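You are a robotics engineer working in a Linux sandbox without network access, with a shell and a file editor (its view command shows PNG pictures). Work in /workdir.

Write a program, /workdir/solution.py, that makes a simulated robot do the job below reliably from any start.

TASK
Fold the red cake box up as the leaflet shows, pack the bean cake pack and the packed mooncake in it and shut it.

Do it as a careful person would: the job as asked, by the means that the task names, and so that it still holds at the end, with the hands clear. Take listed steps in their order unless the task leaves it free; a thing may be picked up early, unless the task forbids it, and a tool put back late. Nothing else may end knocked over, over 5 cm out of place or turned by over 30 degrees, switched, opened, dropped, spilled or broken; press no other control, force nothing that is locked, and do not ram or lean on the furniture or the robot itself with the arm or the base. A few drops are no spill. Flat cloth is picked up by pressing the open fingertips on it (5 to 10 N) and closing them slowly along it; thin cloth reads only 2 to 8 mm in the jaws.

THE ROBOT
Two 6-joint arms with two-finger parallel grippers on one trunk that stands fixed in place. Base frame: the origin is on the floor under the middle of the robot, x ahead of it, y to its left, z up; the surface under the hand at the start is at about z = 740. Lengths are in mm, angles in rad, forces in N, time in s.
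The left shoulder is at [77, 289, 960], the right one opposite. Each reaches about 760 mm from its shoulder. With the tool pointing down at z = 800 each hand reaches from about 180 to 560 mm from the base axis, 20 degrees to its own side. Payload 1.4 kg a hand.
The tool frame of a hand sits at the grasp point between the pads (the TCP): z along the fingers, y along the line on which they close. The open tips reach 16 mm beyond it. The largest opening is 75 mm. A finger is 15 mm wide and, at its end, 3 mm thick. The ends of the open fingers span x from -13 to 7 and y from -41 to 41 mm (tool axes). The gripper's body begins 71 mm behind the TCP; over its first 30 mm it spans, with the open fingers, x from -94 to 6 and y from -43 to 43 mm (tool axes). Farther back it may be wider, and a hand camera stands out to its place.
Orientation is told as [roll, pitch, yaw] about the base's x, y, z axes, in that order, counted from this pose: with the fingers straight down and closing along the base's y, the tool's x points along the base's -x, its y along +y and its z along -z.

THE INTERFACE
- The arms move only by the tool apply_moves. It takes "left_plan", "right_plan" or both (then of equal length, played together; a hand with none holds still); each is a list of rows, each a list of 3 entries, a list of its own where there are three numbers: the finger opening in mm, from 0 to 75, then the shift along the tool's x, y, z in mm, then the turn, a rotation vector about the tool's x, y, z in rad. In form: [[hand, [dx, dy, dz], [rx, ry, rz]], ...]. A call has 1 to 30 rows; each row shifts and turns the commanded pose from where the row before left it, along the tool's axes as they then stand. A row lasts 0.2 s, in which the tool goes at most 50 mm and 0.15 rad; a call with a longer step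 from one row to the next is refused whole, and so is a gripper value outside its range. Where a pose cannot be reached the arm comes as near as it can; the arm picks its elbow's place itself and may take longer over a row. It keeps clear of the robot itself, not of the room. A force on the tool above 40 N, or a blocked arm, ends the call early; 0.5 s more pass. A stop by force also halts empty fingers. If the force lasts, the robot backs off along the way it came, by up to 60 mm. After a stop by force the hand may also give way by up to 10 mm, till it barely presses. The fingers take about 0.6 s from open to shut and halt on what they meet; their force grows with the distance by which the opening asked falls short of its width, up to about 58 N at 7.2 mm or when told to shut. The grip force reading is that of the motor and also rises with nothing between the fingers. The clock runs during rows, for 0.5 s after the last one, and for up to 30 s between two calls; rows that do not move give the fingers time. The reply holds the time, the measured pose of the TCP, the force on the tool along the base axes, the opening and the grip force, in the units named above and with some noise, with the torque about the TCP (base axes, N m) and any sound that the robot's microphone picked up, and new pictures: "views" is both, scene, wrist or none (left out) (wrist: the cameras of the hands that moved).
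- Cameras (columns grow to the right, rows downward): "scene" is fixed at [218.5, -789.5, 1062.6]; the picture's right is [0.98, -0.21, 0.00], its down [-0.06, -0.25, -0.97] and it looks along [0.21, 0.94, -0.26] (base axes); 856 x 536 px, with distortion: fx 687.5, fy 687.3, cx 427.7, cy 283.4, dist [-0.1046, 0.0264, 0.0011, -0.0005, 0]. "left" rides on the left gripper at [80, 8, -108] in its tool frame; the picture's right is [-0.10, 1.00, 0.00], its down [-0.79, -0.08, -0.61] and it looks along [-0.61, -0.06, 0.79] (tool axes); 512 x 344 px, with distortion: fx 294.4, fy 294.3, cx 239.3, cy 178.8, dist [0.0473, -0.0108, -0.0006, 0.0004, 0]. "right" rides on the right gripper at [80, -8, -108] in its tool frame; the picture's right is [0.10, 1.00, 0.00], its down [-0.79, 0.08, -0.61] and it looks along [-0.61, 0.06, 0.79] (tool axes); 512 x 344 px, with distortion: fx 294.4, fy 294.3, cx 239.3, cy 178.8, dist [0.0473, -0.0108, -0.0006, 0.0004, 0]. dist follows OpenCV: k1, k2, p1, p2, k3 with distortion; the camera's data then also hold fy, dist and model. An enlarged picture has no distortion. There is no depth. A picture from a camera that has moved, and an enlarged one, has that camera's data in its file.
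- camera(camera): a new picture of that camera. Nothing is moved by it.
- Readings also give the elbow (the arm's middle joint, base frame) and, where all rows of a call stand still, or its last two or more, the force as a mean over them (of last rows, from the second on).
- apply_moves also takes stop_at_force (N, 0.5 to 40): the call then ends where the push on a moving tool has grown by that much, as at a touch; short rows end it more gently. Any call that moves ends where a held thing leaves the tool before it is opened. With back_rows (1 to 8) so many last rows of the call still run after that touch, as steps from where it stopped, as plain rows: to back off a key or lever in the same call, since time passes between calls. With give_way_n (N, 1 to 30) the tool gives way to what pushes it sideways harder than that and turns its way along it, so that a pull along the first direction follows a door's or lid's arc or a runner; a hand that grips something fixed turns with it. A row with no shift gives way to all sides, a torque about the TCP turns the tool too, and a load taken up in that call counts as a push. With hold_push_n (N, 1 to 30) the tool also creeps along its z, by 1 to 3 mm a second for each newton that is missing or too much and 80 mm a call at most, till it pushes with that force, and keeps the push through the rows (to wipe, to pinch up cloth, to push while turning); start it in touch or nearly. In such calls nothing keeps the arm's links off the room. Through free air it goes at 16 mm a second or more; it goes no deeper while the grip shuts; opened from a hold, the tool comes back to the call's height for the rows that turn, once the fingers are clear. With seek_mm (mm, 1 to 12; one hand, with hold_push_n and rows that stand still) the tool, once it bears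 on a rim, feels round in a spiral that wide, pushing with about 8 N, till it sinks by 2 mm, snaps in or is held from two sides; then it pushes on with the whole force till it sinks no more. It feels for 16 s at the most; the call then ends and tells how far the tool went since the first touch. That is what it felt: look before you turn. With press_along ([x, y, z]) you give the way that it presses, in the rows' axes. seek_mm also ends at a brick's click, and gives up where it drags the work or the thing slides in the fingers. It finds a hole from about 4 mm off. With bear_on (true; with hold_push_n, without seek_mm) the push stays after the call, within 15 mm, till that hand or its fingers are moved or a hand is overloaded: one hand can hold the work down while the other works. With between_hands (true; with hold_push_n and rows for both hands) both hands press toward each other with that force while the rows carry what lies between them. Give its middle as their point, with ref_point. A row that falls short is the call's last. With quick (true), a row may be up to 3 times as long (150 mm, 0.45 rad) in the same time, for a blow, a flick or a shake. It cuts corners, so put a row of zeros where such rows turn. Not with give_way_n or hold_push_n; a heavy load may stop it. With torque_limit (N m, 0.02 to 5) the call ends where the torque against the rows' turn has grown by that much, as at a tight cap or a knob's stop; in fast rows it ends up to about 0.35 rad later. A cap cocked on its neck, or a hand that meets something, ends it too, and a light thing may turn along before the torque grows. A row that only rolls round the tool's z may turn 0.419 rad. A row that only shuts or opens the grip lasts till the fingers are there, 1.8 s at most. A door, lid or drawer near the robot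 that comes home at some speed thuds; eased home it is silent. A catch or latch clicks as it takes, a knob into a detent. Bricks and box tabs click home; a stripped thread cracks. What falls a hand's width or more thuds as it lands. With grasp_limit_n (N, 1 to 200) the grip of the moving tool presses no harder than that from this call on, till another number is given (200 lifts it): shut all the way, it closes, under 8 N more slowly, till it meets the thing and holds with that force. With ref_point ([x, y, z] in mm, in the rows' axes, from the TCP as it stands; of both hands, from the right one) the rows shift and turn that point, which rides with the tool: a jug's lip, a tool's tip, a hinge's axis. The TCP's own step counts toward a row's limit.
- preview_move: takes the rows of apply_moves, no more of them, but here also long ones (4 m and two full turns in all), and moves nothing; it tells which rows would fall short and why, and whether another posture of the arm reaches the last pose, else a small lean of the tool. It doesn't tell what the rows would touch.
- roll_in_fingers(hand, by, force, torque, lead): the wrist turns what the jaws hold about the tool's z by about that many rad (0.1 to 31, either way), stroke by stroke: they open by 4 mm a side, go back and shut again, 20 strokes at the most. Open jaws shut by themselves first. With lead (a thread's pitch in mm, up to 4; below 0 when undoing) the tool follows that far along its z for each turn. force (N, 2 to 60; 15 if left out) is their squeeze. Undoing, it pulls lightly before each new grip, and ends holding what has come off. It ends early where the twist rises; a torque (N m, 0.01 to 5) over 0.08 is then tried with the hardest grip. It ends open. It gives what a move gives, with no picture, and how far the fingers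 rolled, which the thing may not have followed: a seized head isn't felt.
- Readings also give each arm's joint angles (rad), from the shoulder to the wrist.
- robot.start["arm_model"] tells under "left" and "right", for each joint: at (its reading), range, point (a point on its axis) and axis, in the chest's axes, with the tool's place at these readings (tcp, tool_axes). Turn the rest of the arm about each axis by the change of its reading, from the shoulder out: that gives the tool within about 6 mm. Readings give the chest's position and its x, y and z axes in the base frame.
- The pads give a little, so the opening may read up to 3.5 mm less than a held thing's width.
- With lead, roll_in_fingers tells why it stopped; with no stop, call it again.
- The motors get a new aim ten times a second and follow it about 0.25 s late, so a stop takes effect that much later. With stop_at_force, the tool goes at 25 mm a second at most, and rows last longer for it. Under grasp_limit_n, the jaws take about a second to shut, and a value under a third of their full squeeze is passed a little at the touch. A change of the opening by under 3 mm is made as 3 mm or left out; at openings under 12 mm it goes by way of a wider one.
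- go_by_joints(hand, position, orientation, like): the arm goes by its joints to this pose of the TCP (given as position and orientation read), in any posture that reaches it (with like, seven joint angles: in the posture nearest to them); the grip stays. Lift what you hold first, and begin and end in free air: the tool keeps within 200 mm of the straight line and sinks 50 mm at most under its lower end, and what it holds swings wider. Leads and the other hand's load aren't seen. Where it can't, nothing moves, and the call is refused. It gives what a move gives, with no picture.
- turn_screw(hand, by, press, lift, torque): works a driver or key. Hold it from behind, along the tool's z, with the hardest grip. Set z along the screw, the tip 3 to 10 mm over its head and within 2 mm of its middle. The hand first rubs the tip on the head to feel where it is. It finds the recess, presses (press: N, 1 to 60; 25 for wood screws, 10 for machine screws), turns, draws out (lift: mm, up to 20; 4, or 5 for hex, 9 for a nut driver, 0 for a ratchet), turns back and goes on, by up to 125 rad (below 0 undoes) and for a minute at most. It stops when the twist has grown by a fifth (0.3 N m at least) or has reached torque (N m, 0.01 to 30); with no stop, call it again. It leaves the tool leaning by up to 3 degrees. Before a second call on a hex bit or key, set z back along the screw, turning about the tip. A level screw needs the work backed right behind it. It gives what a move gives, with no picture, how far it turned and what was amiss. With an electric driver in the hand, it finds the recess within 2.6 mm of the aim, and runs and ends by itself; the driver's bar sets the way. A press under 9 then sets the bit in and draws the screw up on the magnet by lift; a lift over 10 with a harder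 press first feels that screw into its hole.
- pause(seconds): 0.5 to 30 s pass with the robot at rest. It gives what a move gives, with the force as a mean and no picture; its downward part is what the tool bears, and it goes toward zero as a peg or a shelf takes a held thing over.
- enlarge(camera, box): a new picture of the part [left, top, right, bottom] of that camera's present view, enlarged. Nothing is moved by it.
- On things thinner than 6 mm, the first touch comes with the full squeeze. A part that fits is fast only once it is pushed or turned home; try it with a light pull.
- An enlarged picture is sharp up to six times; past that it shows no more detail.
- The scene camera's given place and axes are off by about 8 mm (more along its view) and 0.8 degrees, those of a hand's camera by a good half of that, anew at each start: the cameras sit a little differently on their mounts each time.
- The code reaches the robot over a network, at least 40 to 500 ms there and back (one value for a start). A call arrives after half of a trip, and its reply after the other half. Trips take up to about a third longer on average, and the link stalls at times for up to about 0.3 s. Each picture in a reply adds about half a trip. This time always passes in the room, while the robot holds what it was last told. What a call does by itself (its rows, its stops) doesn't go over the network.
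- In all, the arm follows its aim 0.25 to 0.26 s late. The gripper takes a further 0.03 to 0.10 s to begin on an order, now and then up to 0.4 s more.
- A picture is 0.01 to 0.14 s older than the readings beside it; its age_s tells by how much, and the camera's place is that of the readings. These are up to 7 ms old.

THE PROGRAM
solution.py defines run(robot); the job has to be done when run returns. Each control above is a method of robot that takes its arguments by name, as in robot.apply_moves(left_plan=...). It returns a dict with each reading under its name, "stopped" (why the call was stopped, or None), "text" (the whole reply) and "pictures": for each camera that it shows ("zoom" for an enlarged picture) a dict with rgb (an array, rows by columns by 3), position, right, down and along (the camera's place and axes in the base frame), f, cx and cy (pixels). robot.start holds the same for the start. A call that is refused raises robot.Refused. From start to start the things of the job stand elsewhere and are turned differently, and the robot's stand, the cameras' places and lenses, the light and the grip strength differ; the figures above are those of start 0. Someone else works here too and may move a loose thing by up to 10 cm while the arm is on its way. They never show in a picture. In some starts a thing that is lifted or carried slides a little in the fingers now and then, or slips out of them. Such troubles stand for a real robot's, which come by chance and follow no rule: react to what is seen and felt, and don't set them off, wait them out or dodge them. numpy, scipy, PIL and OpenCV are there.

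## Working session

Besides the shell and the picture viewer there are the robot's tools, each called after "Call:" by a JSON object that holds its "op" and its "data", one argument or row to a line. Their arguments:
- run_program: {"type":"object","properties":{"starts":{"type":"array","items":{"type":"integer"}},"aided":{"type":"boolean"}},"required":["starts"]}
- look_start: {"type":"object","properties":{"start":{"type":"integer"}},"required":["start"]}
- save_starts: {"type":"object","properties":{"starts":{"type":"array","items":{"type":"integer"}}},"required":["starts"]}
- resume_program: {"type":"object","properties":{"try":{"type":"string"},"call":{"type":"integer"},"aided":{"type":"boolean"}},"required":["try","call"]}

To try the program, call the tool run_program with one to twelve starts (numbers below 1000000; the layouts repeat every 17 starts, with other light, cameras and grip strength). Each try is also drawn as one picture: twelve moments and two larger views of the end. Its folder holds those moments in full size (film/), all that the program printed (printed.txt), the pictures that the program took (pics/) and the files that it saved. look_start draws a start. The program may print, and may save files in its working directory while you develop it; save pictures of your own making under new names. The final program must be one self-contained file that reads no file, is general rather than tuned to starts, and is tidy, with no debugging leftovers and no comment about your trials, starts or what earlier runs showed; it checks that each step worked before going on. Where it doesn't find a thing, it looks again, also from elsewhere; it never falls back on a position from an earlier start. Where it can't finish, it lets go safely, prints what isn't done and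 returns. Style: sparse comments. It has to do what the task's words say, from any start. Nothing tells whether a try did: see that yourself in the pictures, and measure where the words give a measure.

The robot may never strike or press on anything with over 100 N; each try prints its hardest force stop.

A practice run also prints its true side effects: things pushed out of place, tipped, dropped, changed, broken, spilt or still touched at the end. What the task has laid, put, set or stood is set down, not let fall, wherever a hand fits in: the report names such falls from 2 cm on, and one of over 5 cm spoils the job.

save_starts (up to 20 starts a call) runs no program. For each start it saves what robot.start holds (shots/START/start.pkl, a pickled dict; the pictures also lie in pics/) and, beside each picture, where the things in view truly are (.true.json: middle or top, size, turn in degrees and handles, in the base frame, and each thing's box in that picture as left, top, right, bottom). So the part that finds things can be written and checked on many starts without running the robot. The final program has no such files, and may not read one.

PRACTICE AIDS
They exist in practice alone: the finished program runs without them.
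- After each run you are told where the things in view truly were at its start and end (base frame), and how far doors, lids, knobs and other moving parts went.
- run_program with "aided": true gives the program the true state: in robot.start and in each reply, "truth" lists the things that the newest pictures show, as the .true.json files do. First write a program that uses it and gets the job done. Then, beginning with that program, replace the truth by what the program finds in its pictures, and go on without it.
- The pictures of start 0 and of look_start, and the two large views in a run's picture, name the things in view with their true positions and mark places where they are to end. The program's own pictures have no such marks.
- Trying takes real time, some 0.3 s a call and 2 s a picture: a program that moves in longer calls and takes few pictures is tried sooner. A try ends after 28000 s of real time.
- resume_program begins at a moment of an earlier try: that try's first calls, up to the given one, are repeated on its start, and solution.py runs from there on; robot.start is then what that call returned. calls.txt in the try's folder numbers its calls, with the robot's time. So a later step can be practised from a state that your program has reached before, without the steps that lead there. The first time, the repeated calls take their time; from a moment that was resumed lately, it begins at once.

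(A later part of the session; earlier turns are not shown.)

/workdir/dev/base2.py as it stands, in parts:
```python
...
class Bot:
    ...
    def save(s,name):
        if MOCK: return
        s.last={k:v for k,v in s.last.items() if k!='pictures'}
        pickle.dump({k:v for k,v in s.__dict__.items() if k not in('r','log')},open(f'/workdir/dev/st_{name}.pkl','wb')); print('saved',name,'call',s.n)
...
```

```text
truly, at the start (base frame, mm): red cake box middle [431.0, 265.0, 741.0], turned -81.0 degrees; bean cake pack middle [468.0, -48.0, 750.0], turned -32.0 degrees; red cake box inside top [435.0, 266.0, 743.0], turned -81.0 degrees; packed mooncake middle [363.0, -38.0, 751.0], turned -28.0 degrees; red cake box front wall middle [337.0, 250.0, 741.0], turned to 0.0 degrees (shut 90.0, open 0.0); red cake box left front ear middle [320.0, 361.0, 741.0], turned to -0.0 degrees (shut 90.0, open 0.0); yellow t-shirt middle [577.0, -406.0, 766.0], its own corners (two of the hem, then the upper outer ends) [[595.0, -414.0, 741.0], [561.0, -356.0, 741.0], [539.0, -319.0, 745.0], [643.0, -479.0, 741.0]], the middle of its top edge [576.0, -291.0, 741.0], 24% lying open; red cake box left outer wall middle [411.0, 386.0, 741.0], turned to 0.0 degrees (shut 90.0, open 0.0); red cake box left wall top middle [405.0, 423.0, 741.0], turned to 0.0 degrees (shut 90.0, open 0.0); red cake box right front ear middle [356.0, 139.0, 741.0], turned to -0.0 degrees (shut 90.0, open 0.0); red cake box left inner wall middle [399.0, 459.0, 741.0], turned to 0.0 degrees (shut 90.0, open 0.0); red cake box right outer wall middle [451.0, 144.0, 741.0], turned to 0.0 degrees (shut 90.0, open 0.0); red cake box back wall middle [525.0, 281.0, 741.0], turned to -0.0 degrees (shut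 90.0, open 0.0); red cake box left back ear middle [505.0, 391.0, 741.0], turned to 0.0 degrees (shut 90.0, open 0.0); red cake box right wall top middle [457.0, 107.0, 741.0], turned to 0.0 degrees (shut 90.0, open 0.0); red cake box right back ear middle [542.0, 169.0, 741.0], turned to 0.0 degrees (shut 90.0, open 0.0)
truly, at the end (base frame, mm): red cake box left wall top middle [415.0, 149.0, 809.0], turned to 92.3 degrees (shut 90.0, open 0.0); red cake box right wall top middle [414.0, -21.0, 809.0], turned to 92.9 degrees (shut 90.0, open 0.0); red cake box left outer wall middle [415.0, 153.0, 776.0], turned to 89.6 degrees (shut 90.0, open 0.0); red cake box right outer wall middle [414.0, -24.0, 776.0], turned to 89.6 degrees (shut 90.0, open 0.0); red cake box left lid wing middle [415.0, 141.0, 782.0], turned to 90.4 degrees (shut 90.0, open 0.0); red cake box right lid wing middle [415.0, -13.0, 782.0], turned to 90.2 degrees (shut 90.0, open 0.0); red cake box left inner wall middle [415.0, 146.0, 776.0], turned to 87.1 degrees (shut 90.0, open 0.0); red cake box right inner wall middle [414.0, -17.0, 776.0], turned to 86.5 degrees (shut 90.0, open 0.0); red cake box lid middle [415.0, 64.0, 807.0], turned to 91.1 degrees (shut 90.0, open 0.0); red cake box front wall middle [353.0, 64.0, 775.0], turned to 89.2 degrees (shut 90.0, open 0.0); red cake box tuck flap middle [356.0, 64.0, 774.0], turned to 88.6 degrees (shut 90.0, open 0.0); red cake box back wall middle [475.0, 64.0, 776.0], turned to 91.1 degrees (shut 90.0, open 0.0); yellow t-shirt middle [577.0, -406.0, 766.0], its own corners (two of the hem, then the upper outer ends) [[595.0, -414.0, 741.0], [561.0, -356.0, 741.0], [539.0, -319.0, 745.0], [643.0, -479.0, 741.0]], the middle of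 its top edge [576.0, -291.0, 741.0], 24% lying open
truly, parts that move: red cake box front wall turns from 90 (shut) to 0 (open) degrees: 0 at the start, 0 to 153.4 on the way, 89.2 at the end; red cake box left front ear turns from 90 (shut) to 0 (open) degrees: -0 at the start, -50.1 to 171.2 on the way, 89.5 at the end; red cake box left outer wall turns from 90 (shut) to 0 (open) degrees: 0 at the start, 0 to 90.4 on the way, 89.6 at the end; red cake box left wall top turns from 90 (shut) to 0 (open) degrees: 0 at the start, 0 to 98.5 on the way, 92.3 at the end; red cake box right front ear turns from 90 (shut) to 0 (open) degrees: -0 at the start, -50.1 to 172 on the way, 89.5 at the end; red cake box left inner wall turns from 90 (shut) to 0 (open) degrees: 0 at the start, -0.1 to 119.9 on the way, 87.1 at the end; red cake box right outer wall turns from 90 (shut) to 0 (open) degrees: 0 at the start, 0 to 90.5 on the way, 89.6 at the end; red cake box back wall turns from 90 (shut) to 0 (open) degrees: -0 at the start, -0 to 151.1 on the way, 91.1 at the end
setting the packed mooncake aside: the packed mooncake is out of sight
packing the bean cake pack: stopped in row 14 (right hand): the held thing left the tool; the commanded pose is now the measured one
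The box is folded, packed and shut.

start 167: the program ran to its end; ended at 995 s after 498 calls; force stops 0; side effects: none; picture: runs/127_start167/film.png
truly, at the start (base frame, mm): red cake box middle [288.0, 208.0, 741.0], turned -67.0 degrees; bean cake pack middle [301.0, -202.0, 750.0], turned 52.0 degrees; red cake box inside top [291.0, 210.0, 743.0], turned -67.0 degrees; packed mooncake middle [252.0, -75.0, 751.0], turned 11.0 degrees; red cake box right front ear middle [244.0, 68.0, 741.0], turned to -0.0 degrees (shut 90.0, open 0.0); red cake box right inner wall middle [364.0, 27.0, 741.0], turned to 0.0 degrees (shut 90.0, open 0.0); red cake box right wall top middle [349.0, 60.0, 741.0], turned to 0.0 degrees (shut 90.0, open 0.0); red cake box right outer wall middle [335.0, 95.0, 741.0], turned to 0.0 degrees (shut 90.0, open 0.0); red cake box back wall middle [376.0, 245.0, 741.0], turned to -0.0 degrees (shut 90.0, open 0.0); red cake box left outer wall middle [241.0, 321.0, 741.0], turned to 0.0 degrees (shut 90.0, open 0.0); red cake box left back ear middle [331.0, 348.0, 741.0], turned to 0.0 degrees (shut 90.0, open 0.0); red cake box front wall middle [200.0, 171.0, 741.0], turned to 0.0 degrees (shut 90.0, open 0.0); red cake box left wall top middle [226.0, 355.0, 741.0], turned to 0.0 degrees (shut 90.0, open 0.0); red cake box right back ear middle [418.0, 141.0, 741.0], turned to 0.0 degrees (shut 90.0, open 0.0); red cake box lid middle [463.0, 281.0, 741.0], turned to -0.0 degrees (shut 90.0, open 0.0); red cake box left front ear middle [157.0, 275.0, 741.0], turned to -0.0 degrees (shut 90.0, open 0.0)
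truly, at the end (base frame, mm): red cake box right wall top middle [412.0, -30.0, 810.0], turned to 89.8 degrees (shut 90.0, open 0.0); red cake box left wall top middle [418.0, 140.0, 809.0], turned to 93.6 degrees (shut 90.0, open 0.0); red cake box right outer wall middle [412.0, -33.0, 776.0], turned to 89.6 degrees (shut 90.0, open 0.0); red cake box right lid wing middle [413.0, -22.0, 782.0], turned to 89.1 degrees (shut 90.0, open 0.0); red cake box left outer wall middle [418.0, 144.0, 776.0], turned to 89.6 degrees (shut 90.0, open 0.0); red cake box left lid wing middle [418.0, 132.0, 782.0], turned to 89.1 degrees (shut 90.0, open 0.0); red cake box right inner wall middle [413.0, -26.0, 776.0], turned to 89.6 degrees (shut 90.0, open 0.0); red cake box left inner wall middle [417.0, 136.0, 776.0], turned to 85.8 degrees (shut 90.0, open 0.0); red cake box lid middle [415.0, 55.0, 807.0], turned to 91.1 degrees (shut 90.0, open 0.0); red cake box front wall middle [353.0, 57.0, 775.0], turned to 89.2 degrees (shut 90.0, open 0.0); red cake box tuck flap middle [356.0, 57.0, 774.0], turned to 88.5 degrees (shut 90.0, open 0.0); red cake box back wall middle [476.0, 53.0, 776.0], turned to 91.1 degrees (shut 90.0, open 0.0); yellow t-shirt middle [427.0, -456.0, 766.0], its own corners (two of the hem, then the upper outer ends) [[445.0, -464.0, 741.0], [411.0, -406.0, 741.0], [389.0, -369.0, 745.0], [493.0, -529.0, 741.0]], the middle of its top edge [426.0, -341.0, 741.0], 24% lying open; box leaflet middle [751.0, 209.0, 873.0], turned -90.0 degrees
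truly, parts that move: red cake box right front ear turns from 90 (shut) to 0 (open) degrees: -0 at the start, -49.8 to 172 on the way, 89.5 at the end; red cake box right inner wall turns from 90 (shut) to 0 (open) degrees: 0 at the start, 0 to 113.9 on the way, 89.6 at the end; red cake box right wall top turns from 90 (shut) to 0 (open) degrees: 0 at the start, 0 to 98.4 on the way, 89.8 at the end; red cake box right outer wall turns from 90 (shut) to 0 (open) degrees: 0 at the start, 0 to 90.5 on the way, 89.6 at the end; red cake box back wall turns from 90 (shut) to 0 (open) degrees: -0 at the start, -0 to 150.4 on the way, 91.1 at the end; red cake box left outer wall turns from 90 (shut) to 0 (open) degrees: 0 at the start, 0 to 90.4 on the way, 89.6 at the end; red cake box left back ear turns from 90 (shut) to 0 (open) degrees: 0 at the start, -33.7 to 172 on the way, 89.6 at the end; red cake box front wall turns from 90 (shut) to 0 (open) degrees: 0 at the start, 0 to 153.3 on the way, 89.2 at the end
setting the packed mooncake aside: stopped in row 8 (right hand): the held thing left the tool; the commanded pose is now the measured one
moving the blank: left hand out of reach, approached as far as the arm can: row 2 (row 2: the arm would meet the robot's body; short by 11.0 mm and 0.052 rad)
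The box is folded, packed and shut.

start 168: the program ran to its end; ended at 892 s after 432 calls; force stops 0; side effects: none; picture: runs/127_start168/film.png
truly, at the start (base frame, mm): red cake box middle [321.0, 102.0, 741.0], turned -92.0 degrees; bean cake pack middle [218.0, -178.0, 750.0], turned -93.0 degrees; red cake box inside top [325.0, 102.0, 743.0], turned -92.0 degrees; packed mooncake middle [496.0, -256.0, 751.0], turned 56.0 degrees; red cake box front wall middle [226.0, 105.0, 741.0], turned to 0.0 degrees (shut 90.0, open 0.0); red cake box right front ear middle [223.0, -7.0, 741.0], turned to -0.0 degrees (shut 90.0, open 0.0); red cake box right outer wall middle [317.0, -20.0, 741.0], turned to 0.0 degrees (shut 90.0, open 0.0); red cake box right wall top middle [316.0, -57.0, 741.0], turned to 0.0 degrees (shut 90.0, open 0.0); red cake box left front ear middle [230.0, 218.0, 741.0], turned to -0.0 degrees (shut 90.0, open 0.0); red cake box back wall middle [417.0, 99.0, 741.0], turned to -0.0 degrees (shut 90.0, open 0.0); red cake box left outer wall middle [325.0, 225.0, 741.0], turned to 0.0 degrees (shut 90.0, open 0.0); red cake box right back ear middle [412.0, -13.0, 741.0], turned to 0.0 degrees (shut 90.0, open 0.0); red cake box right inner wall middle [315.0, -94.0, 741.0], turned to 0.0 degrees (shut 90.0, open 0.0); yellow t-shirt middle [427.0, -606.0, 766.0], its own corners (two of the hem, then the upper outer ends) [[445.0, -614.0, 741.0], [411.0, -556.0, 741.0], [389.0, -519.0, 745.0], [493.0, -679.0, 741.0]], the middle of its top edge [426.0, -491.0, 741.0], 24% lying open; red cake box left wall top middle [326.0, 262.0, 741.0], turned to 0.0 degrees (shut 90.0, open 0.0); red cake box left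 back ear middle [419.0, 212.0, 741.0], turned to 0.0 degrees (shut 90.0, open 0.0)
truly, at the end (base frame, mm): red cake box left wall top middle [402.0, 159.0, 809.0], turned to 93.4 degrees (shut 90.0, open 0.0); red cake box right wall top middle [402.0, -11.0, 809.0], turned to 93.0 degrees (shut 90.0, open 0.0); red cake box left outer wall middle [402.0, 162.0, 776.0], turned to 89.6 degrees (shut 90.0, open 0.0); red cake box left lid wing middle [402.0, 151.0, 782.0], turned to 90.3 degrees (shut 90.0, open 0.0); red cake box right outer wall middle [402.0, -15.0, 776.0], turned to 89.6 degrees (shut 90.0, open 0.0); red cake box right lid wing middle [403.0, -3.0, 782.0], turned to 90.1 degrees (shut 90.0, open 0.0); red cake box left inner wall middle [402.0, 155.0, 776.0], turned to 86.0 degrees (shut 90.0, open 0.0); red cake box right inner wall middle [402.0, -7.0, 776.0], turned to 86.4 degrees (shut 90.0, open 0.0); red cake box lid middle [402.0, 74.0, 807.0], turned to 91.1 degrees (shut 90.0, open 0.0); red cake box front wall middle [340.0, 74.0, 775.0], turned to 89.2 degrees (shut 90.0, open 0.0); red cake box tuck flap middle [343.0, 74.0, 774.0], turned to 88.5 degrees (shut 90.0, open 0.0); red cake box back wall middle [463.0, 74.0, 776.0], turned to 91.1 degrees (shut 90.0, open 0.0)
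truly, parts that move: red cake box front wall turns from 90 (shut) to 0 (open) degrees: 0 at the start, 0 to 158 on the way, 89.2 at the end; red cake box right front ear turns from 90 (shut) to 0 (open) degrees: -0 at the start, -65.7 to 172 on the way, 89.5 at the end; red cake box right outer wall turns from 90 (shut) to 0 (open) degrees: 0 at the start, 0 to 90.5 on the way, 89.6 at the end; red cake box right wall top turns from 90 (shut) to 0 (open) degrees: 0 at the start, 0 to 98.1 on the way, 93 at the end; red cake box left front ear turns from 90 (shut) to 0 (open) degrees: -0 at the start, -65.7 to 171.1 on the way, 89.5 at the end; red cake box back wall turns from 90 (shut) to 0 (open) degrees: -0 at the start, -0 to 150.4 on the way, 91.1 at the end; red cake box left outer wall turns from 90 (shut) to 0 (open) degrees: 0 at the start, 0 to 90.4 on the way, 89.6 at the end; red cake box right back ear turns from 90 (shut) to 0 (open) degrees: 0 at the start, -33.4 to 172 on the way, 89.6 at the end
The box is folded, packed and shut.

start 169: the program ran to its end; ended at 970 s after 480 calls; force stops 0; side effects: none; picture: runs/127_start169/film.png
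truly, at the start (base frame, mm): red cake box middle [313.0, 169.0, 741.0], turned -83.0 degrees; bean cake pack middle [511.0, -170.0, 750.0], turned 4.0 degrees; red cake box inside top [317.0, 170.0, 743.0], turned -83.0 degrees; packed mooncake middle [360.0, -186.0, 751.0], turned -173.0 degrees; red cake box back wall middle [408.0, 181.0, 741.0], turned to -0.0 degrees (shut 90.0, open 0.0); red cake box left outer wall middle [299.0, 291.0, 741.0], turned to 0.0 degrees (shut 90.0, open 0.0); red cake box left back ear middle [393.0, 292.0, 741.0], turned to 0.0 degrees (shut 90.0, open 0.0); red cake box front wall middle [219.0, 158.0, 741.0], turned to 0.0 degrees (shut 90.0, open 0.0); red cake box left wall top middle [294.0, 328.0, 741.0], turned to 0.0 degrees (shut 90.0, open 0.0); red cake box right back ear middle [421.0, 69.0, 741.0], turned to 0.0 degrees (shut 90.0, open 0.0); red cake box right outer wall middle [328.0, 48.0, 741.0], turned to 0.0 degrees (shut 90.0, open 0.0); red cake box lid middle [502.0, 192.0, 741.0], turned to -0.0 degrees (shut 90.0, open 0.0); red cake box left front ear middle [206.0, 269.0, 741.0], turned to -0.0 degrees (shut 90.0, open 0.0); yellow t-shirt middle [477.0, -456.0, 766.0], its own corners (two of the hem, then the upper outer ends) [[495.0, -464.0, 741.0], [461.0, -406.0, 741.0], [439.0, -369.0, 745.0], [543.0, -529.0, 741.0]], the middle of its top edge [476.0, -341.0, 741.0], 24% lying open; red cake box left lid wing middle [490.0, 294.0, 741.0], turned to 0.0 degrees (shut 90.0, open 0.0); red cake box left inner wall middle [290.0, 364.0, 741.0], turned to 0.0 degrees (shut 90.0, open 0.0)
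truly, at the end (base frame, mm): red cake box right wall top middle [424.0, -12.0, 810.0], turned to 81.7 degrees (shut 90.0, open 0.0); red cake box left wall top middle [420.0, 158.0, 810.0], turned to 89.0 degrees (shut 90.0, open 0.0); red cake box right outer wall middle [425.0, -15.0, 776.0], turned to 89.7 degrees (shut 90.0, open 0.0); red cake box right lid wing middle [425.0, -3.0, 782.0], turned to 91.7 degrees (shut 90.0, open 0.0); red cake box left outer wall middle [420.0, 162.0, 776.0], turned to 89.6 degrees (shut 90.0, open 0.0); red cake box right inner wall middle [424.0, -8.0, 777.0], turned to 97.6 degrees (shut 90.0, open 0.0); red cake box left lid wing middle [421.0, 150.0, 782.0], turned to 89.1 degrees (shut 90.0, open 0.0); red cake box left inner wall middle [420.0, 154.0, 776.0], turned to 90.4 degrees (shut 90.0, open 0.0); red cake box lid middle [422.0, 73.0, 807.0], turned to 91.1 degrees (shut 90.0, open 0.0); red cake box front wall middle [360.0, 71.0, 775.0], turned to 89.2 degrees (shut 90.0, open 0.0); red cake box tuck flap middle [363.0, 71.0, 774.0], turned to 88.6 degrees (shut 90.0, open 0.0); red cake box back wall middle [483.0, 75.0, 776.0], turned to 91.1 degrees (shut 90.0, open 0.0); yellow t-shirt middle [477.0, -456.0, 766.0], its own corners (two of the hem, then the upper outer ends) [[495.0, -464.0, 741.0], [461.0, -406.0, 741.0], [439.0, -369.0, 745.0], [543.0, -529.0, 741.0]], the middle of its top edge [476.0, -341.0, 741.0], 24% lying open
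truly, parts that move: red cake box back wall turns from 90 (shut) to 0 (open) degrees: -0 at the start, -0 to 150.4 on the way, 91.1 at the end; red cake box left outer wall turns from 90 (shut) to 0 (open) degrees: 0 at the start, 0 to 90.4 on the way, 89.6 at the end; red cake box left back ear turns from 90 (shut) to 0 (open) degrees: 0 at the start, -33.1 to 172 on the way, 89.6 at the end; red cake box front wall turns from 90 (shut) to 0 (open) degrees: 0 at the start, 0 to 159.6 on the way, 89.2 at the end; red cake box left wall top turns from 90 (shut) to 0 (open) degrees: 0 at the start, -0.2 to 98.4 on the way, 89 at the end; red cake box right back ear turns from 90 (shut) to 0 (open) degrees: 0 at the start, -33.1 to 172 on the way, 89.6 at the end; red cake box right outer wall turns from 90 (shut) to 0 (open) degrees: 0 at the start, 0 to 90.4 on the way, 89.7 at the end; red cake box lid turns from 90 (shut) to 0 (open) degrees: -0 at the start, -14.8 to 91.1 on the way, 91.1 at the end
bending the back wall: stopped in row 10 (right hand): the arm was blocked; the commanded pose is now the measured one
bending the front wall: stopped in row 19 (right hand): the arm was blocked; the commanded pose is now the measured one
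The box is folded, packed and shut.
```

```bash
cd /workdir; cmp solution.py dev/solution_127.py && echo same; ls runs/127_start166 runs/127_start166/film; ls runs/127_start166/pics | grep png | wc -l; ls runs/127_start166/pics | grep png | tail -50 | tr '\n' ' '
```

```text
same
runs/127_start166:
calls.txt
film
film.png
pics
printed.txt
solution.py

runs/127_start166/film:
00_0s.png
01_36s.png
02_71s.png
03_107s.png
04_163s.png
05_237s.png
06_342s.png
07_503s.png
08_697s.png
09_818s.png
10_958s.png
11_1090s.png
142
366_right.png 372_left.png 373_right.png 376_left.png 383_left.png 384_right.png 407_left.png 408_right.png 411_left.png 412_right.png 418_left.png 419_right.png 421_right.png 425_right.png 428_right.png 445_left.png 446_right.png 448_right.png 452_right.png 454_right.png 467_right.png 472_right.png 474_left.png 475_right.png 477_right.png 481_right.png 484_right.png 497_right.png 499_left.png 500_right.png 505_left.png 506_right.png 513_left.png 514_right.png 519_left.png 520_right.png 525_left.png 526_right.png 533_left.png 534_right.png 539_left.png 540_right.png 547_left.png 548_right.png 551_left.png 557_left.png 558_right.png 561_left.png 566_left.png 567_right.png 
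```

View /workdir/runs/127_start166/film.png

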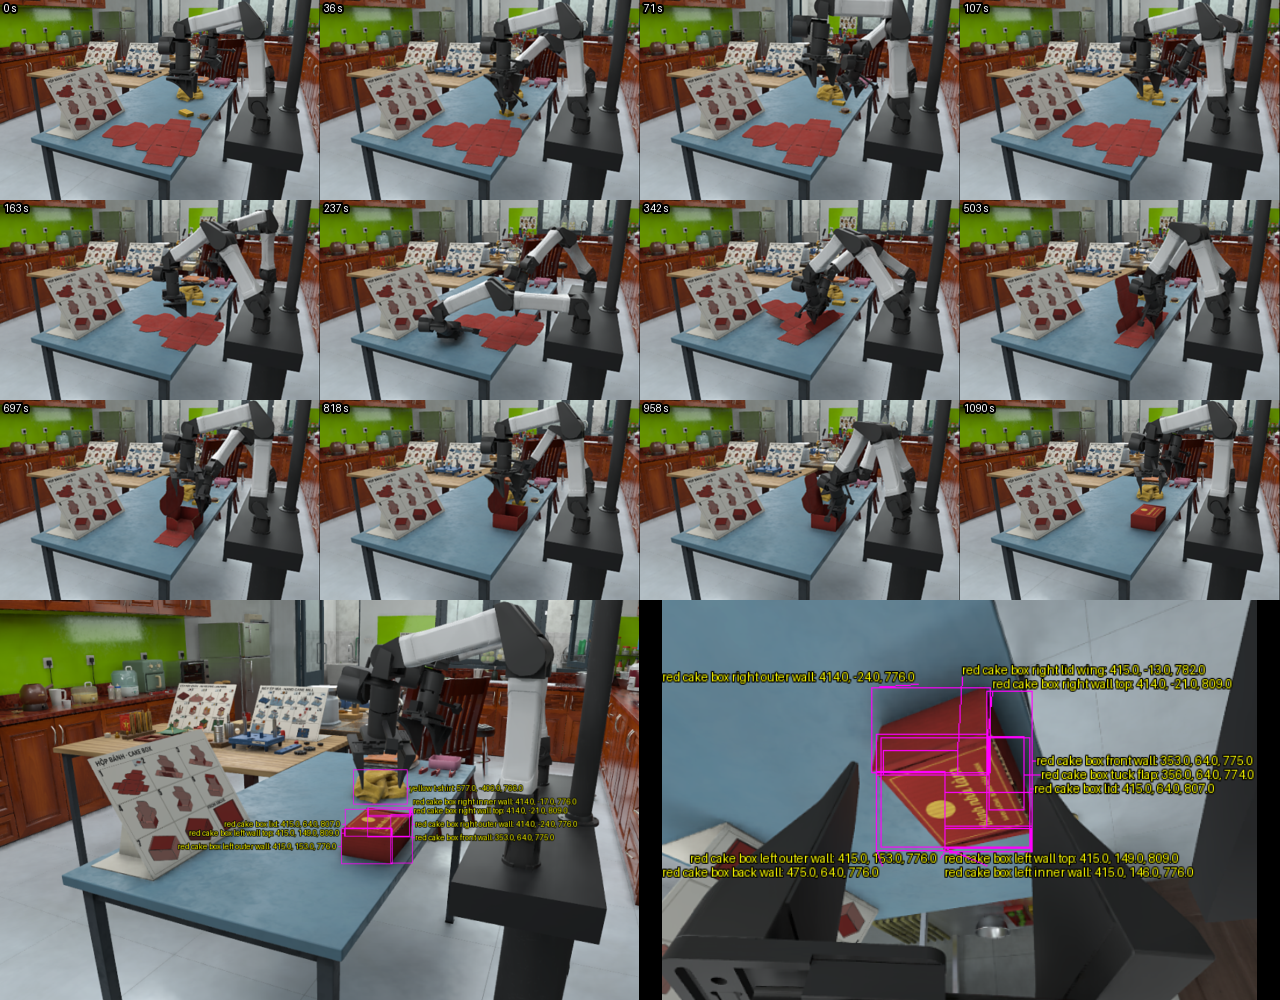

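```bash
cd /workdir; cmp solution.py dev/solution_127.py && echo same; wc solution.py; ls runs | grep '^127_'; ls runs/127_start166/pics | grep png | tail -60 | tr '\n' ' '; echo; tail -40 runs/127_start166/printed.txt
```

```text
same
 1884 11426 86614 solution.py
127_start153
127_start154
127_start155
127_start156
127_start157
127_start158
127_start159
127_start161
127_start166
127_start167
127_start168
127_start169
313_right.png 337_left.png 338_right.png 344_left.png 345_right.png 350_left.png 351_right.png 357_left.png 358_right.png 365_left.png 366_right.png 372_left.png 373_right.png 376_left.png 383_left.png 384_right.png 407_left.png 408_right.png 411_left.png 412_right.png 418_left.png 419_right.png 421_right.png 425_right.png 428_right.png 445_left.png 446_right.png 448_right.png 452_right.png 454_right.png 467_right.png 472_right.png 474_left.png 475_right.png 477_right.png 481_right.png 484_right.png 497_right.png 499_left.png 500_right.png 505_left.png 506_right.png 513_left.png 514_right.png 519_left.png 520_right.png 525_left.png 526_right.png 533_left.png 534_right.png 539_left.png 540_right.png 547_left.png 548_right.png 551_left.png 557_left.png 558_right.png 561_left.png 566_left.png 567_right.png 
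setting the packed mooncake aside: the packed mooncake is out of sight
packing the bean cake pack: stopped in row 14 (right hand): the held thing left the tool; the commanded pose is now the measured one
The box is folded, packed and shut.
```

```bash
cd /workdir; cat > dev/mont_in.py <<'E'
import sys,glob,os,re
from PIL import Image,ImageDraw
runs=sorted(glob.glob('runs/%s_start*'%sys.argv[1]))
ims=[]
for r in runs:
    fs=sorted(os.path.basename(f) for f in glob.glob(r+'/pics/*.png'))
    nums={(int(f.split('_')[0]),f.split('_')[1][:-4]) for f in fs}
    lone=[n for n,c in sorted(nums) if c=='right' and (n-1,'left') not in nums]
    # last lone right picture followed by at least five pairs
    pairs=[n for n,c in sorted(nums) if c=='right' and (n-1,'left') in nums]
    cand=[n for n in lone if sum(p>n for p in pairs)>=6]
    n=cand[-1]
    im=Image.open(r+'/pics/%03d_right.png'%n).convert('RGB').resize((448,301))
    ImageDraw.Draw(im).text((4,4),'%s #%d'%(r.split('_')[-1],n),fill=(0,255,0))
    ims.append(im)
W=Image.new('RGB',(448*4,301*3))
for i,im in enumerate(ims): W.paste(im,(448*(i%4),301*(i//4)))
W.save('dev/mont_in_%s.png'%sys.argv[1])
E
python3 dev/mont_in.py 127; for r in runs/127_*; do echo $r; cat $r/printed.txt | cut -c1-160; done
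```

```text
runs/127_start153
packing the bean cake pack: the bean cake pack is out of sight
The box is folded, packed and shut.
runs/127_start154
The box is folded, packed and shut.
runs/127_start155
The box is folded, packed and shut.
runs/127_start156
The box is folded, packed and shut.
runs/127_start157
The box is folded, packed and shut.
runs/127_start158
The box is folded, packed and shut.
runs/127_start159
The box is folded, packed and shut.
runs/127_start161
The box is folded, packed and shut.
runs/127_start166
setting the packed mooncake aside: the packed mooncake is out of sight
packing the bean cake pack: stopped in row 14 (right hand): the held thing left the tool; the commanded pose is now the measured one
The box is folded, packed and shut.
runs/127_start167
setting the packed mooncake aside: stopped in row 8 (right hand): the held thing left the tool; the commanded pose is now the measured one
moving the blank: left hand out of reach, approached as far as the arm can: row 2 (row 2: the arm would meet the robot's body; short by 11.0 mm and 0.052 rad)
The box is folded, packed and shut.
runs/127_start168
The box is folded, packed and shut.
runs/127_start169
bending the back wall: stopped in row 10 (right hand): the arm was blocked; the commanded pose is now the measured one
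bending the front wall: stopped in row 19 (right hand): the arm was blocked; the commanded pose is now the measured one
The box is folded, packed and shut.
```

View /workdir/dev/mont_in_127.png

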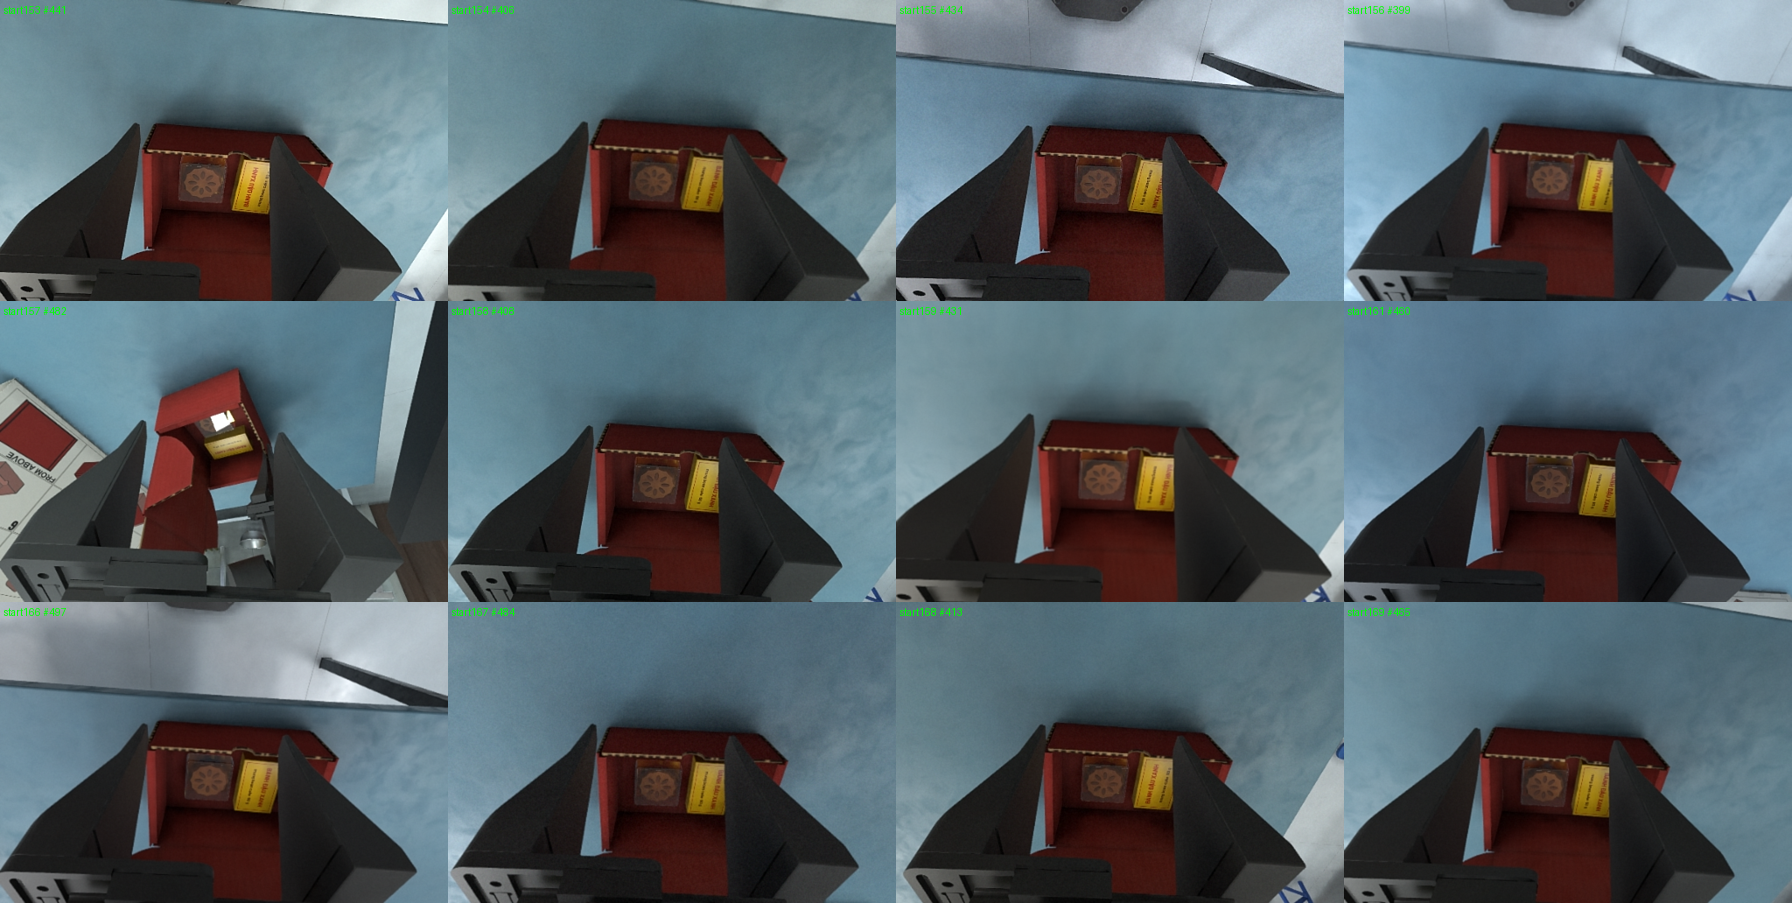

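```bash
cd /workdir; grep -n -i -E 'truth|open\(|imwrite|pickle|\.save\(|debug|start [0-9]|trial|earlier run|TODO' solution.py | head -20; echo ---; grep -n '#' solution.py | head -40; echo ---; grep -n -E '^(import|from) ' solution.py; grep -n 'print(' solution.py; ls runs | sed 's/.*_start//' | sort -n | uniq | tail -30 | tr '\n' ' '
```

```text
577:        trials = np.tile(x, (len(angles) + 1, 1))
578:        trials[1:, k] = angles
579:        scores = [self.support(shots, trial)[2].sum() - 0.7 * ((trial[k] - self.x[k]) / sd) ** 2 for trial in trials]
580:        return trials[np.argmax(scores)]
1474:            value, trial = max(((score(p), p) for p in place + size * steps), key=lambda t: t[0])
1477:            best, place = value, trial
---
103:# ---------------------------------------------------------------- the arms
165:# ---------------------------------------------------------------- the box
226:# ---------------------------------------------------------------- seeing
412:# An arm's errors: joint offsets, sag, yield under load, the offsets' local part, its foot and its camera's mount.
672:# ---------------------------------------------------------------- moving
902:# ---------------------------------------------------------------- getting ready
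974:# ---------------------------------------------------------------- front and back wall
1137:# ---------------------------------------------------------------- ears and side walls
1187:    yaw = -92 if s == LEFT else -105  # The left wrist has to clear the lid's wing.
1416:# ---------------------------------------------------------------- the cakes
1706:# ---------------------------------------------------------------- shutting
1839:            # A wing that leans inward stops the tuck flap early, so every other stroke curls it less.
1847:# ---------------------------------------------------------------- the job
---
6:import copy
7:import re
8:from collections import namedtuple
9:from contextlib import suppress
10:from typing import NamedTuple
12:import cv2
13:import numpy as np
14:from scipy.optimize import lsq_linear
15:from scipy.spatial.transform import Rotation
894:            print(f'{what}: {stop}')
1882:            print(f'Gave up ({trouble}). Not done: {", ".join(list(STEPS)[k:])}.')
1884:    print('The box is folded, packed and shut.')
133 134 135 136 137 138 139 140 141 142 143 144 145 146 147 148 150 152 153 154 155 156 157 158 159 161 166 167 168 169 
```

Call:
{"op": "run_program", "data": {
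  "starts": [177,179,180,181,182,170,172,174,178,183,184,186]
}}

```text
start 177: the program ran to its end; ended at 951 s after 459 calls; force stops 0; side effects: none; picture: runs/128_start177/film.png
truly, at the start (base frame, mm): red cake box middle [407.0, 87.0, 741.0], turned -89.0 degrees; bean cake pack middle [609.0, -89.0, 750.0], turned -141.0 degrees; red cake box inside top [411.0, 87.0, 743.0], turned -89.0 degrees; packed mooncake middle [374.0, -236.0, 751.0], turned -12.0 degrees; red cake box right front ear middle [315.0, -28.0, 741.0], turned to -0.0 degrees (shut 90.0, open 0.0); red cake box right inner wall middle [411.0, -110.0, 741.0], turned to 0.0 degrees (shut 90.0, open 0.0); red cake box right wall top middle [410.0, -73.0, 741.0], turned to 0.0 degrees (shut 90.0, open 0.0); red cake box front wall middle [312.0, 85.0, 741.0], turned to 0.0 degrees (shut 90.0, open 0.0); red cake box right outer wall middle [409.0, -36.0, 741.0], turned to 0.0 degrees (shut 90.0, open 0.0); red cake box left front ear middle [310.0, 197.0, 741.0], turned to -0.0 degrees (shut 90.0, open 0.0); red cake box left outer wall middle [404.0, 209.0, 741.0], turned to 0.0 degrees (shut 90.0, open 0.0); red cake box left wall top middle [403.0, 247.0, 741.0], turned to 0.0 degrees (shut 90.0, open 0.0); red cake box right back ear middle [503.0, -24.0, 741.0], turned to 0.0 degrees (shut 90.0, open 0.0); red cake box left inner wall middle [402.0, 283.0, 741.0], turned to 0.0 degrees (shut 90.0, open 0.0); red cake box back wall middle [502.0, 89.0, 741.0], turned to -0.0 degrees (shut 90.0, open 0.0); red cake box left back ear middle [498.0, 201.0, 741.0], turned to 0.0 degrees (shut 90.0, open 0.0)
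truly, at the end (base frame, mm): red cake box middle [399.0, 79.0, 741.0], turned -89.0 degrees; red cake box left wall top middle [397.0, 164.0, 809.0], turned to 92.9 degrees (shut 90.0, open 0.0); red cake box right wall top middle [401.0, -6.0, 810.0], turned to 85.7 degrees (shut 90.0, open 0.0); red cake box left outer wall middle [397.0, 167.0, 776.0], turned to 89.6 degrees (shut 90.0, open 0.0); red cake box left lid wing middle [398.0, 156.0, 782.0], turned to 89.1 degrees (shut 90.0, open 0.0); red cake box right outer wall middle [401.0, -10.0, 776.0], turned to 89.6 degrees (shut 90.0, open 0.0); red cake box right lid wing middle [402.0, 1.0, 782.0], turned to 89.2 degrees (shut 90.0, open 0.0); red cake box left inner wall middle [397.0, 160.0, 776.0], turned to 86.5 degrees (shut 90.0, open 0.0); red cake box right inner wall middle [401.0, -3.0, 777.0], turned to 93.7 degrees (shut 90.0, open 0.0); red cake box lid middle [399.0, 79.0, 807.0], turned to 91.1 degrees (shut 90.0, open 0.0); red cake box front wall middle [337.0, 77.0, 775.0], turned to 89.2 degrees (shut 90.0, open 0.0); red cake box tuck flap middle [340.0, 77.0, 774.0], turned to 88.5 degrees (shut 90.0, open 0.0); red cake box back wall middle [460.0, 80.0, 776.0], turned to 91.1 degrees (shut 90.0, open 0.0)
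truly, parts that move: red cake box right front ear turns from 90 (shut) to 0 (open) degrees: -0 at the start, -64.6 to 172 on the way, 89.5 at the end; red cake box right inner wall turns from 90 (shut) to 0 (open) degrees: 0 at the start, 0 to 118.2 on the way, 93.7 at the end; red cake box right wall top turns from 90 (shut) to 0 (open) degrees: 0 at the start, 0 to 95.1 on the way, 85.7 at the end; red cake box front wall turns from 90 (shut) to 0 (open) degrees: 0 at the start, 0 to 157.8 on the way, 89.2 at the end; red cake box right outer wall turns from 90 (shut) to 0 (open) degrees: 0 at the start, 0 to 90.4 on the way, 89.6 at the end; red cake box left front ear turns from 90 (shut) to 0 (open) degrees: -0 at the start, -64.6 to 171.8 on the way, 89.5 at the end; red cake box left outer wall turns from 90 (shut) to 0 (open) degrees: 0 at the start, 0 to 90.4 on the way, 89.6 at the end; red cake box left wall top turns from 90 (shut) to 0 (open) degrees: 0 at the start, 0 to 98.4 on the way, 92.9 at the end
The box is folded, packed and shut.

start 179: the program ran to its end; ended at 952 s after 454 calls; force stops 0; side effects: none; picture: runs/128_start179/film.png
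truly, at the start (base frame, mm): red cake box middle [311.0, 195.0, 741.0], turned -92.0 degrees; bean cake pack middle [317.0, -83.0, 750.0], turned -63.0 degrees; red cake box inside top [315.0, 195.0, 743.0], turned -92.0 degrees; packed mooncake middle [537.0, -97.0, 751.0], turned 52.0 degrees; red cake box front wall middle [215.0, 198.0, 741.0], turned to 0.0 degrees (shut 90.0, open 0.0); red cake box right outer wall middle [307.0, 73.0, 741.0], turned to 0.0 degrees (shut 90.0, open 0.0); red cake box right front ear middle [213.0, 85.0, 741.0], turned to -0.0 degrees (shut 90.0, open 0.0); red cake box back wall middle [406.0, 193.0, 741.0], turned to -0.0 degrees (shut 90.0, open 0.0); red cake box right wall top middle [306.0, 35.0, 741.0], turned to 0.0 degrees (shut 90.0, open 0.0); red cake box right back ear middle [402.0, 80.0, 741.0], turned to 0.0 degrees (shut 90.0, open 0.0); red cake box left outer wall middle [314.0, 318.0, 741.0], turned to 0.0 degrees (shut 90.0, open 0.0); yellow t-shirt middle [477.0, -406.0, 766.0], its own corners (two of the hem, then the upper outer ends) [[495.0, -414.0, 741.0], [461.0, -356.0, 741.0], [439.0, -319.0, 745.0], [543.0, -479.0, 741.0]], the middle of its top edge [476.0, -291.0, 741.0], 24% lying open; red cake box left front ear middle [220.0, 310.0, 741.0], turned to -0.0 degrees (shut 90.0, open 0.0); red cake box right inner wall middle [305.0, -1.0, 741.0], turned to 0.0 degrees (shut 90.0, open 0.0); red cake box left back ear middle [408.0, 305.0, 741.0], turned to 0.0 degrees (shut 90.0, open 0.0); red cake box left wall top middle [315.0, 355.0, 741.0], turned to 0.0 degrees (shut 90.0, open 0.0)
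truly, at the end (base frame, mm): red cake box middle [399.0, 64.0, 741.0], turned -89.0 degrees; red cake box left wall top middle [398.0, 150.0, 809.0], turned to 92.4 degrees (shut 90.0, open 0.0); red cake box right wall top middle [401.0, -21.0, 809.0], turned to 92.5 degrees (shut 90.0, open 0.0); red cake box left outer wall middle [398.0, 153.0, 776.0], turned to 89.6 degrees (shut 90.0, open 0.0); red cake box left lid wing middle [399.0, 141.0, 782.0], turned to 90.1 degrees (shut 90.0, open 0.0); red cake box right outer wall middle [401.0, -24.0, 776.0], turned to 89.6 degrees (shut 90.0, open 0.0); red cake box left inner wall middle [398.0, 146.0, 776.0], turned to 87.0 degrees (shut 90.0, open 0.0); red cake box right lid wing middle [402.0, -13.0, 782.0], turned to 90.0 degrees (shut 90.0, open 0.0); red cake box right inner wall middle [401.0, -17.0, 776.0], turned to 86.9 degrees (shut 90.0, open 0.0); red cake box lid middle [400.0, 64.0, 807.0], turned to 91.1 degrees (shut 90.0, open 0.0); red cake box front wall middle [338.0, 63.0, 775.0], turned to 89.2 degrees (shut 90.0, open 0.0); red cake box tuck flap middle [341.0, 63.0, 774.0], turned to 88.5 degrees (shut 90.0, open 0.0); red cake box back wall middle [460.0, 65.0, 776.0], turned to 91.1 degrees (shut 90.0, open 0.0); yellow t-shirt middle [477.0, -406.0, 766.0], its own corners (two of the hem, then the upper outer ends) [[495.0, -414.0, 741.0], [461.0, -356.0, 741.0], [439.0, -319.0, 745.0], [543.0, -479.0, 741.0]], the middle of its top edge [478.0, -286.0, 742.0], 24% lying open
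truly, parts that move: red cake box front wall turns from 90 (shut) to 0 (open) degrees: 0 at the start, 0 to 158.9 on the way, 89.2 at the end; red cake box right outer wall turns from 90 (shut) to 0 (open) degrees: 0 at the start, 0 to 90.5 on the way, 89.6 at the end; red cake box right front ear turns from 90 (shut) to 0 (open) degrees: -0 at the start, -68.9 to 172 on the way, 89.5 at the end; red cake box back wall turns from 90 (shut) to 0 (open) degrees: -0 at the start, -0 to 151.4 on the way, 91.1 at the end; red cake box right wall top turns from 90 (shut) to 0 (open) degrees: 0 at the start, 0 to 98.1 on the way, 92.5 at the end; red cake box right back ear turns from 90 (shut) to 0 (open) degrees: 0 at the start, -36.8 to 172 on the way, 89.6 at the end; red cake box left outer wall turns from 90 (shut) to 0 (open) degrees: 0 at the start, 0 to 90.4 on the way, 89.6 at the end; red cake box left front ear turns from 90 (shut) to 0 (open) degrees: -0 at the start, -68.9 to 170.2 on the way, 89.5 at the end
The box is folded, packed and shut.

start 180: the program ran to its end; ended at 1115 s after 486 calls; force stops 0; side effects: none; picture: runs/128_start180/film.png
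truly, at the start (base frame, mm): red cake box middle [391.0, 180.0, 741.0], turned -104.0 degrees; bean cake pack middle [476.0, -198.0, 750.0], turned -91.0 degrees; red cake box inside top [395.0, 179.0, 743.0], turned -104.0 degrees; packed mooncake middle [324.0, -206.0, 751.0], turned 41.0 degrees; red cake box front wall middle [298.0, 202.0, 741.0], turned to 0.0 degrees (shut 90.0, open 0.0); red cake box right outer wall middle [362.0, 61.0, 741.0], turned to -0.0 degrees (shut 90.0, open 0.0); red cake box right front ear middle [273.0, 93.0, 742.0], turned to -0.0 degrees (shut 90.0, open 0.0); red cake box back wall middle [484.0, 158.0, 741.0], turned to -0.0 degrees (shut 90.0, open 0.0); red cake box left front ear middle [325.0, 311.0, 741.0], turned to -0.0 degrees (shut 90.0, open 0.0); red cake box left outer wall middle [419.0, 299.0, 741.0], turned to 0.0 degrees (shut 90.0, open 0.0); red cake box right wall top middle [353.0, 25.0, 741.0], turned to 0.0 degrees (shut 90.0, open 0.0); red cake box right back ear middle [456.0, 49.0, 741.0], turned to 0.0 degrees (shut 90.0, open 0.0); red cake box left wall top middle [428.0, 335.0, 741.0], turned to 0.0 degrees (shut 90.0, open 0.0); red cake box left back ear middle [509.0, 267.0, 741.0], turned to 0.0 degrees (shut 90.0, open 0.0); red cake box right inner wall middle [345.0, -11.0, 741.0], turned to 0.0 degrees (shut 90.0, open 0.0); red cake box left inner wall middle [437.0, 371.0, 741.0], turned to 0.0 degrees (shut 90.0, open 0.0)
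truly, at the end (base frame, mm): red cake box middle [412.0, 65.0, 741.0], turned -94.0 degrees; red cake box right wall top middle [407.0, -20.0, 809.0], turned to 90.4 degrees (shut 90.0, open 0.0); red cake box left wall top middle [418.0, 150.0, 809.0], turned to 93.6 degrees (shut 90.0, open 0.0); red cake box left front ear middle [384.0, 152.0, 775.0], turned to 89.5 degrees (shut 90.0, open 0.0); red cake box right outer wall middle [406.0, -24.0, 776.0], turned to 89.6 degrees (shut 90.0, open 0.0); red cake box right lid wing middle [408.0, -12.0, 782.0], turned to 90.2 degrees (shut 90.0, open 0.0); red cake box right inner wall middle [407.0, -17.0, 776.0], turned to 89.0 degrees (shut 90.0, open 0.0); red cake box left outer wall middle [419.0, 153.0, 776.0], turned to 89.6 degrees (shut 90.0, open 0.0); red cake box left lid wing middle [419.0, 142.0, 782.0], turned to 89.1 degrees (shut 90.0, open 0.0); red cake box left inner wall middle [418.0, 146.0, 776.0], turned to 85.8 degrees (shut 90.0, open 0.0); red cake box lid middle [413.0, 65.0, 807.0], turned to 91.1 degrees (shut 90.0, open 0.0); red cake box front wall middle [351.0, 69.0, 775.0], turned to 89.2 degrees (shut 90.0, open 0.0); red cake box tuck flap middle [354.0, 69.0, 774.0], turned to 88.5 degrees (shut 90.0, open 0.0); red cake box back wall middle [473.0, 60.0, 776.0], turned to 91.1 degrees (shut 90.0, open 0.0)
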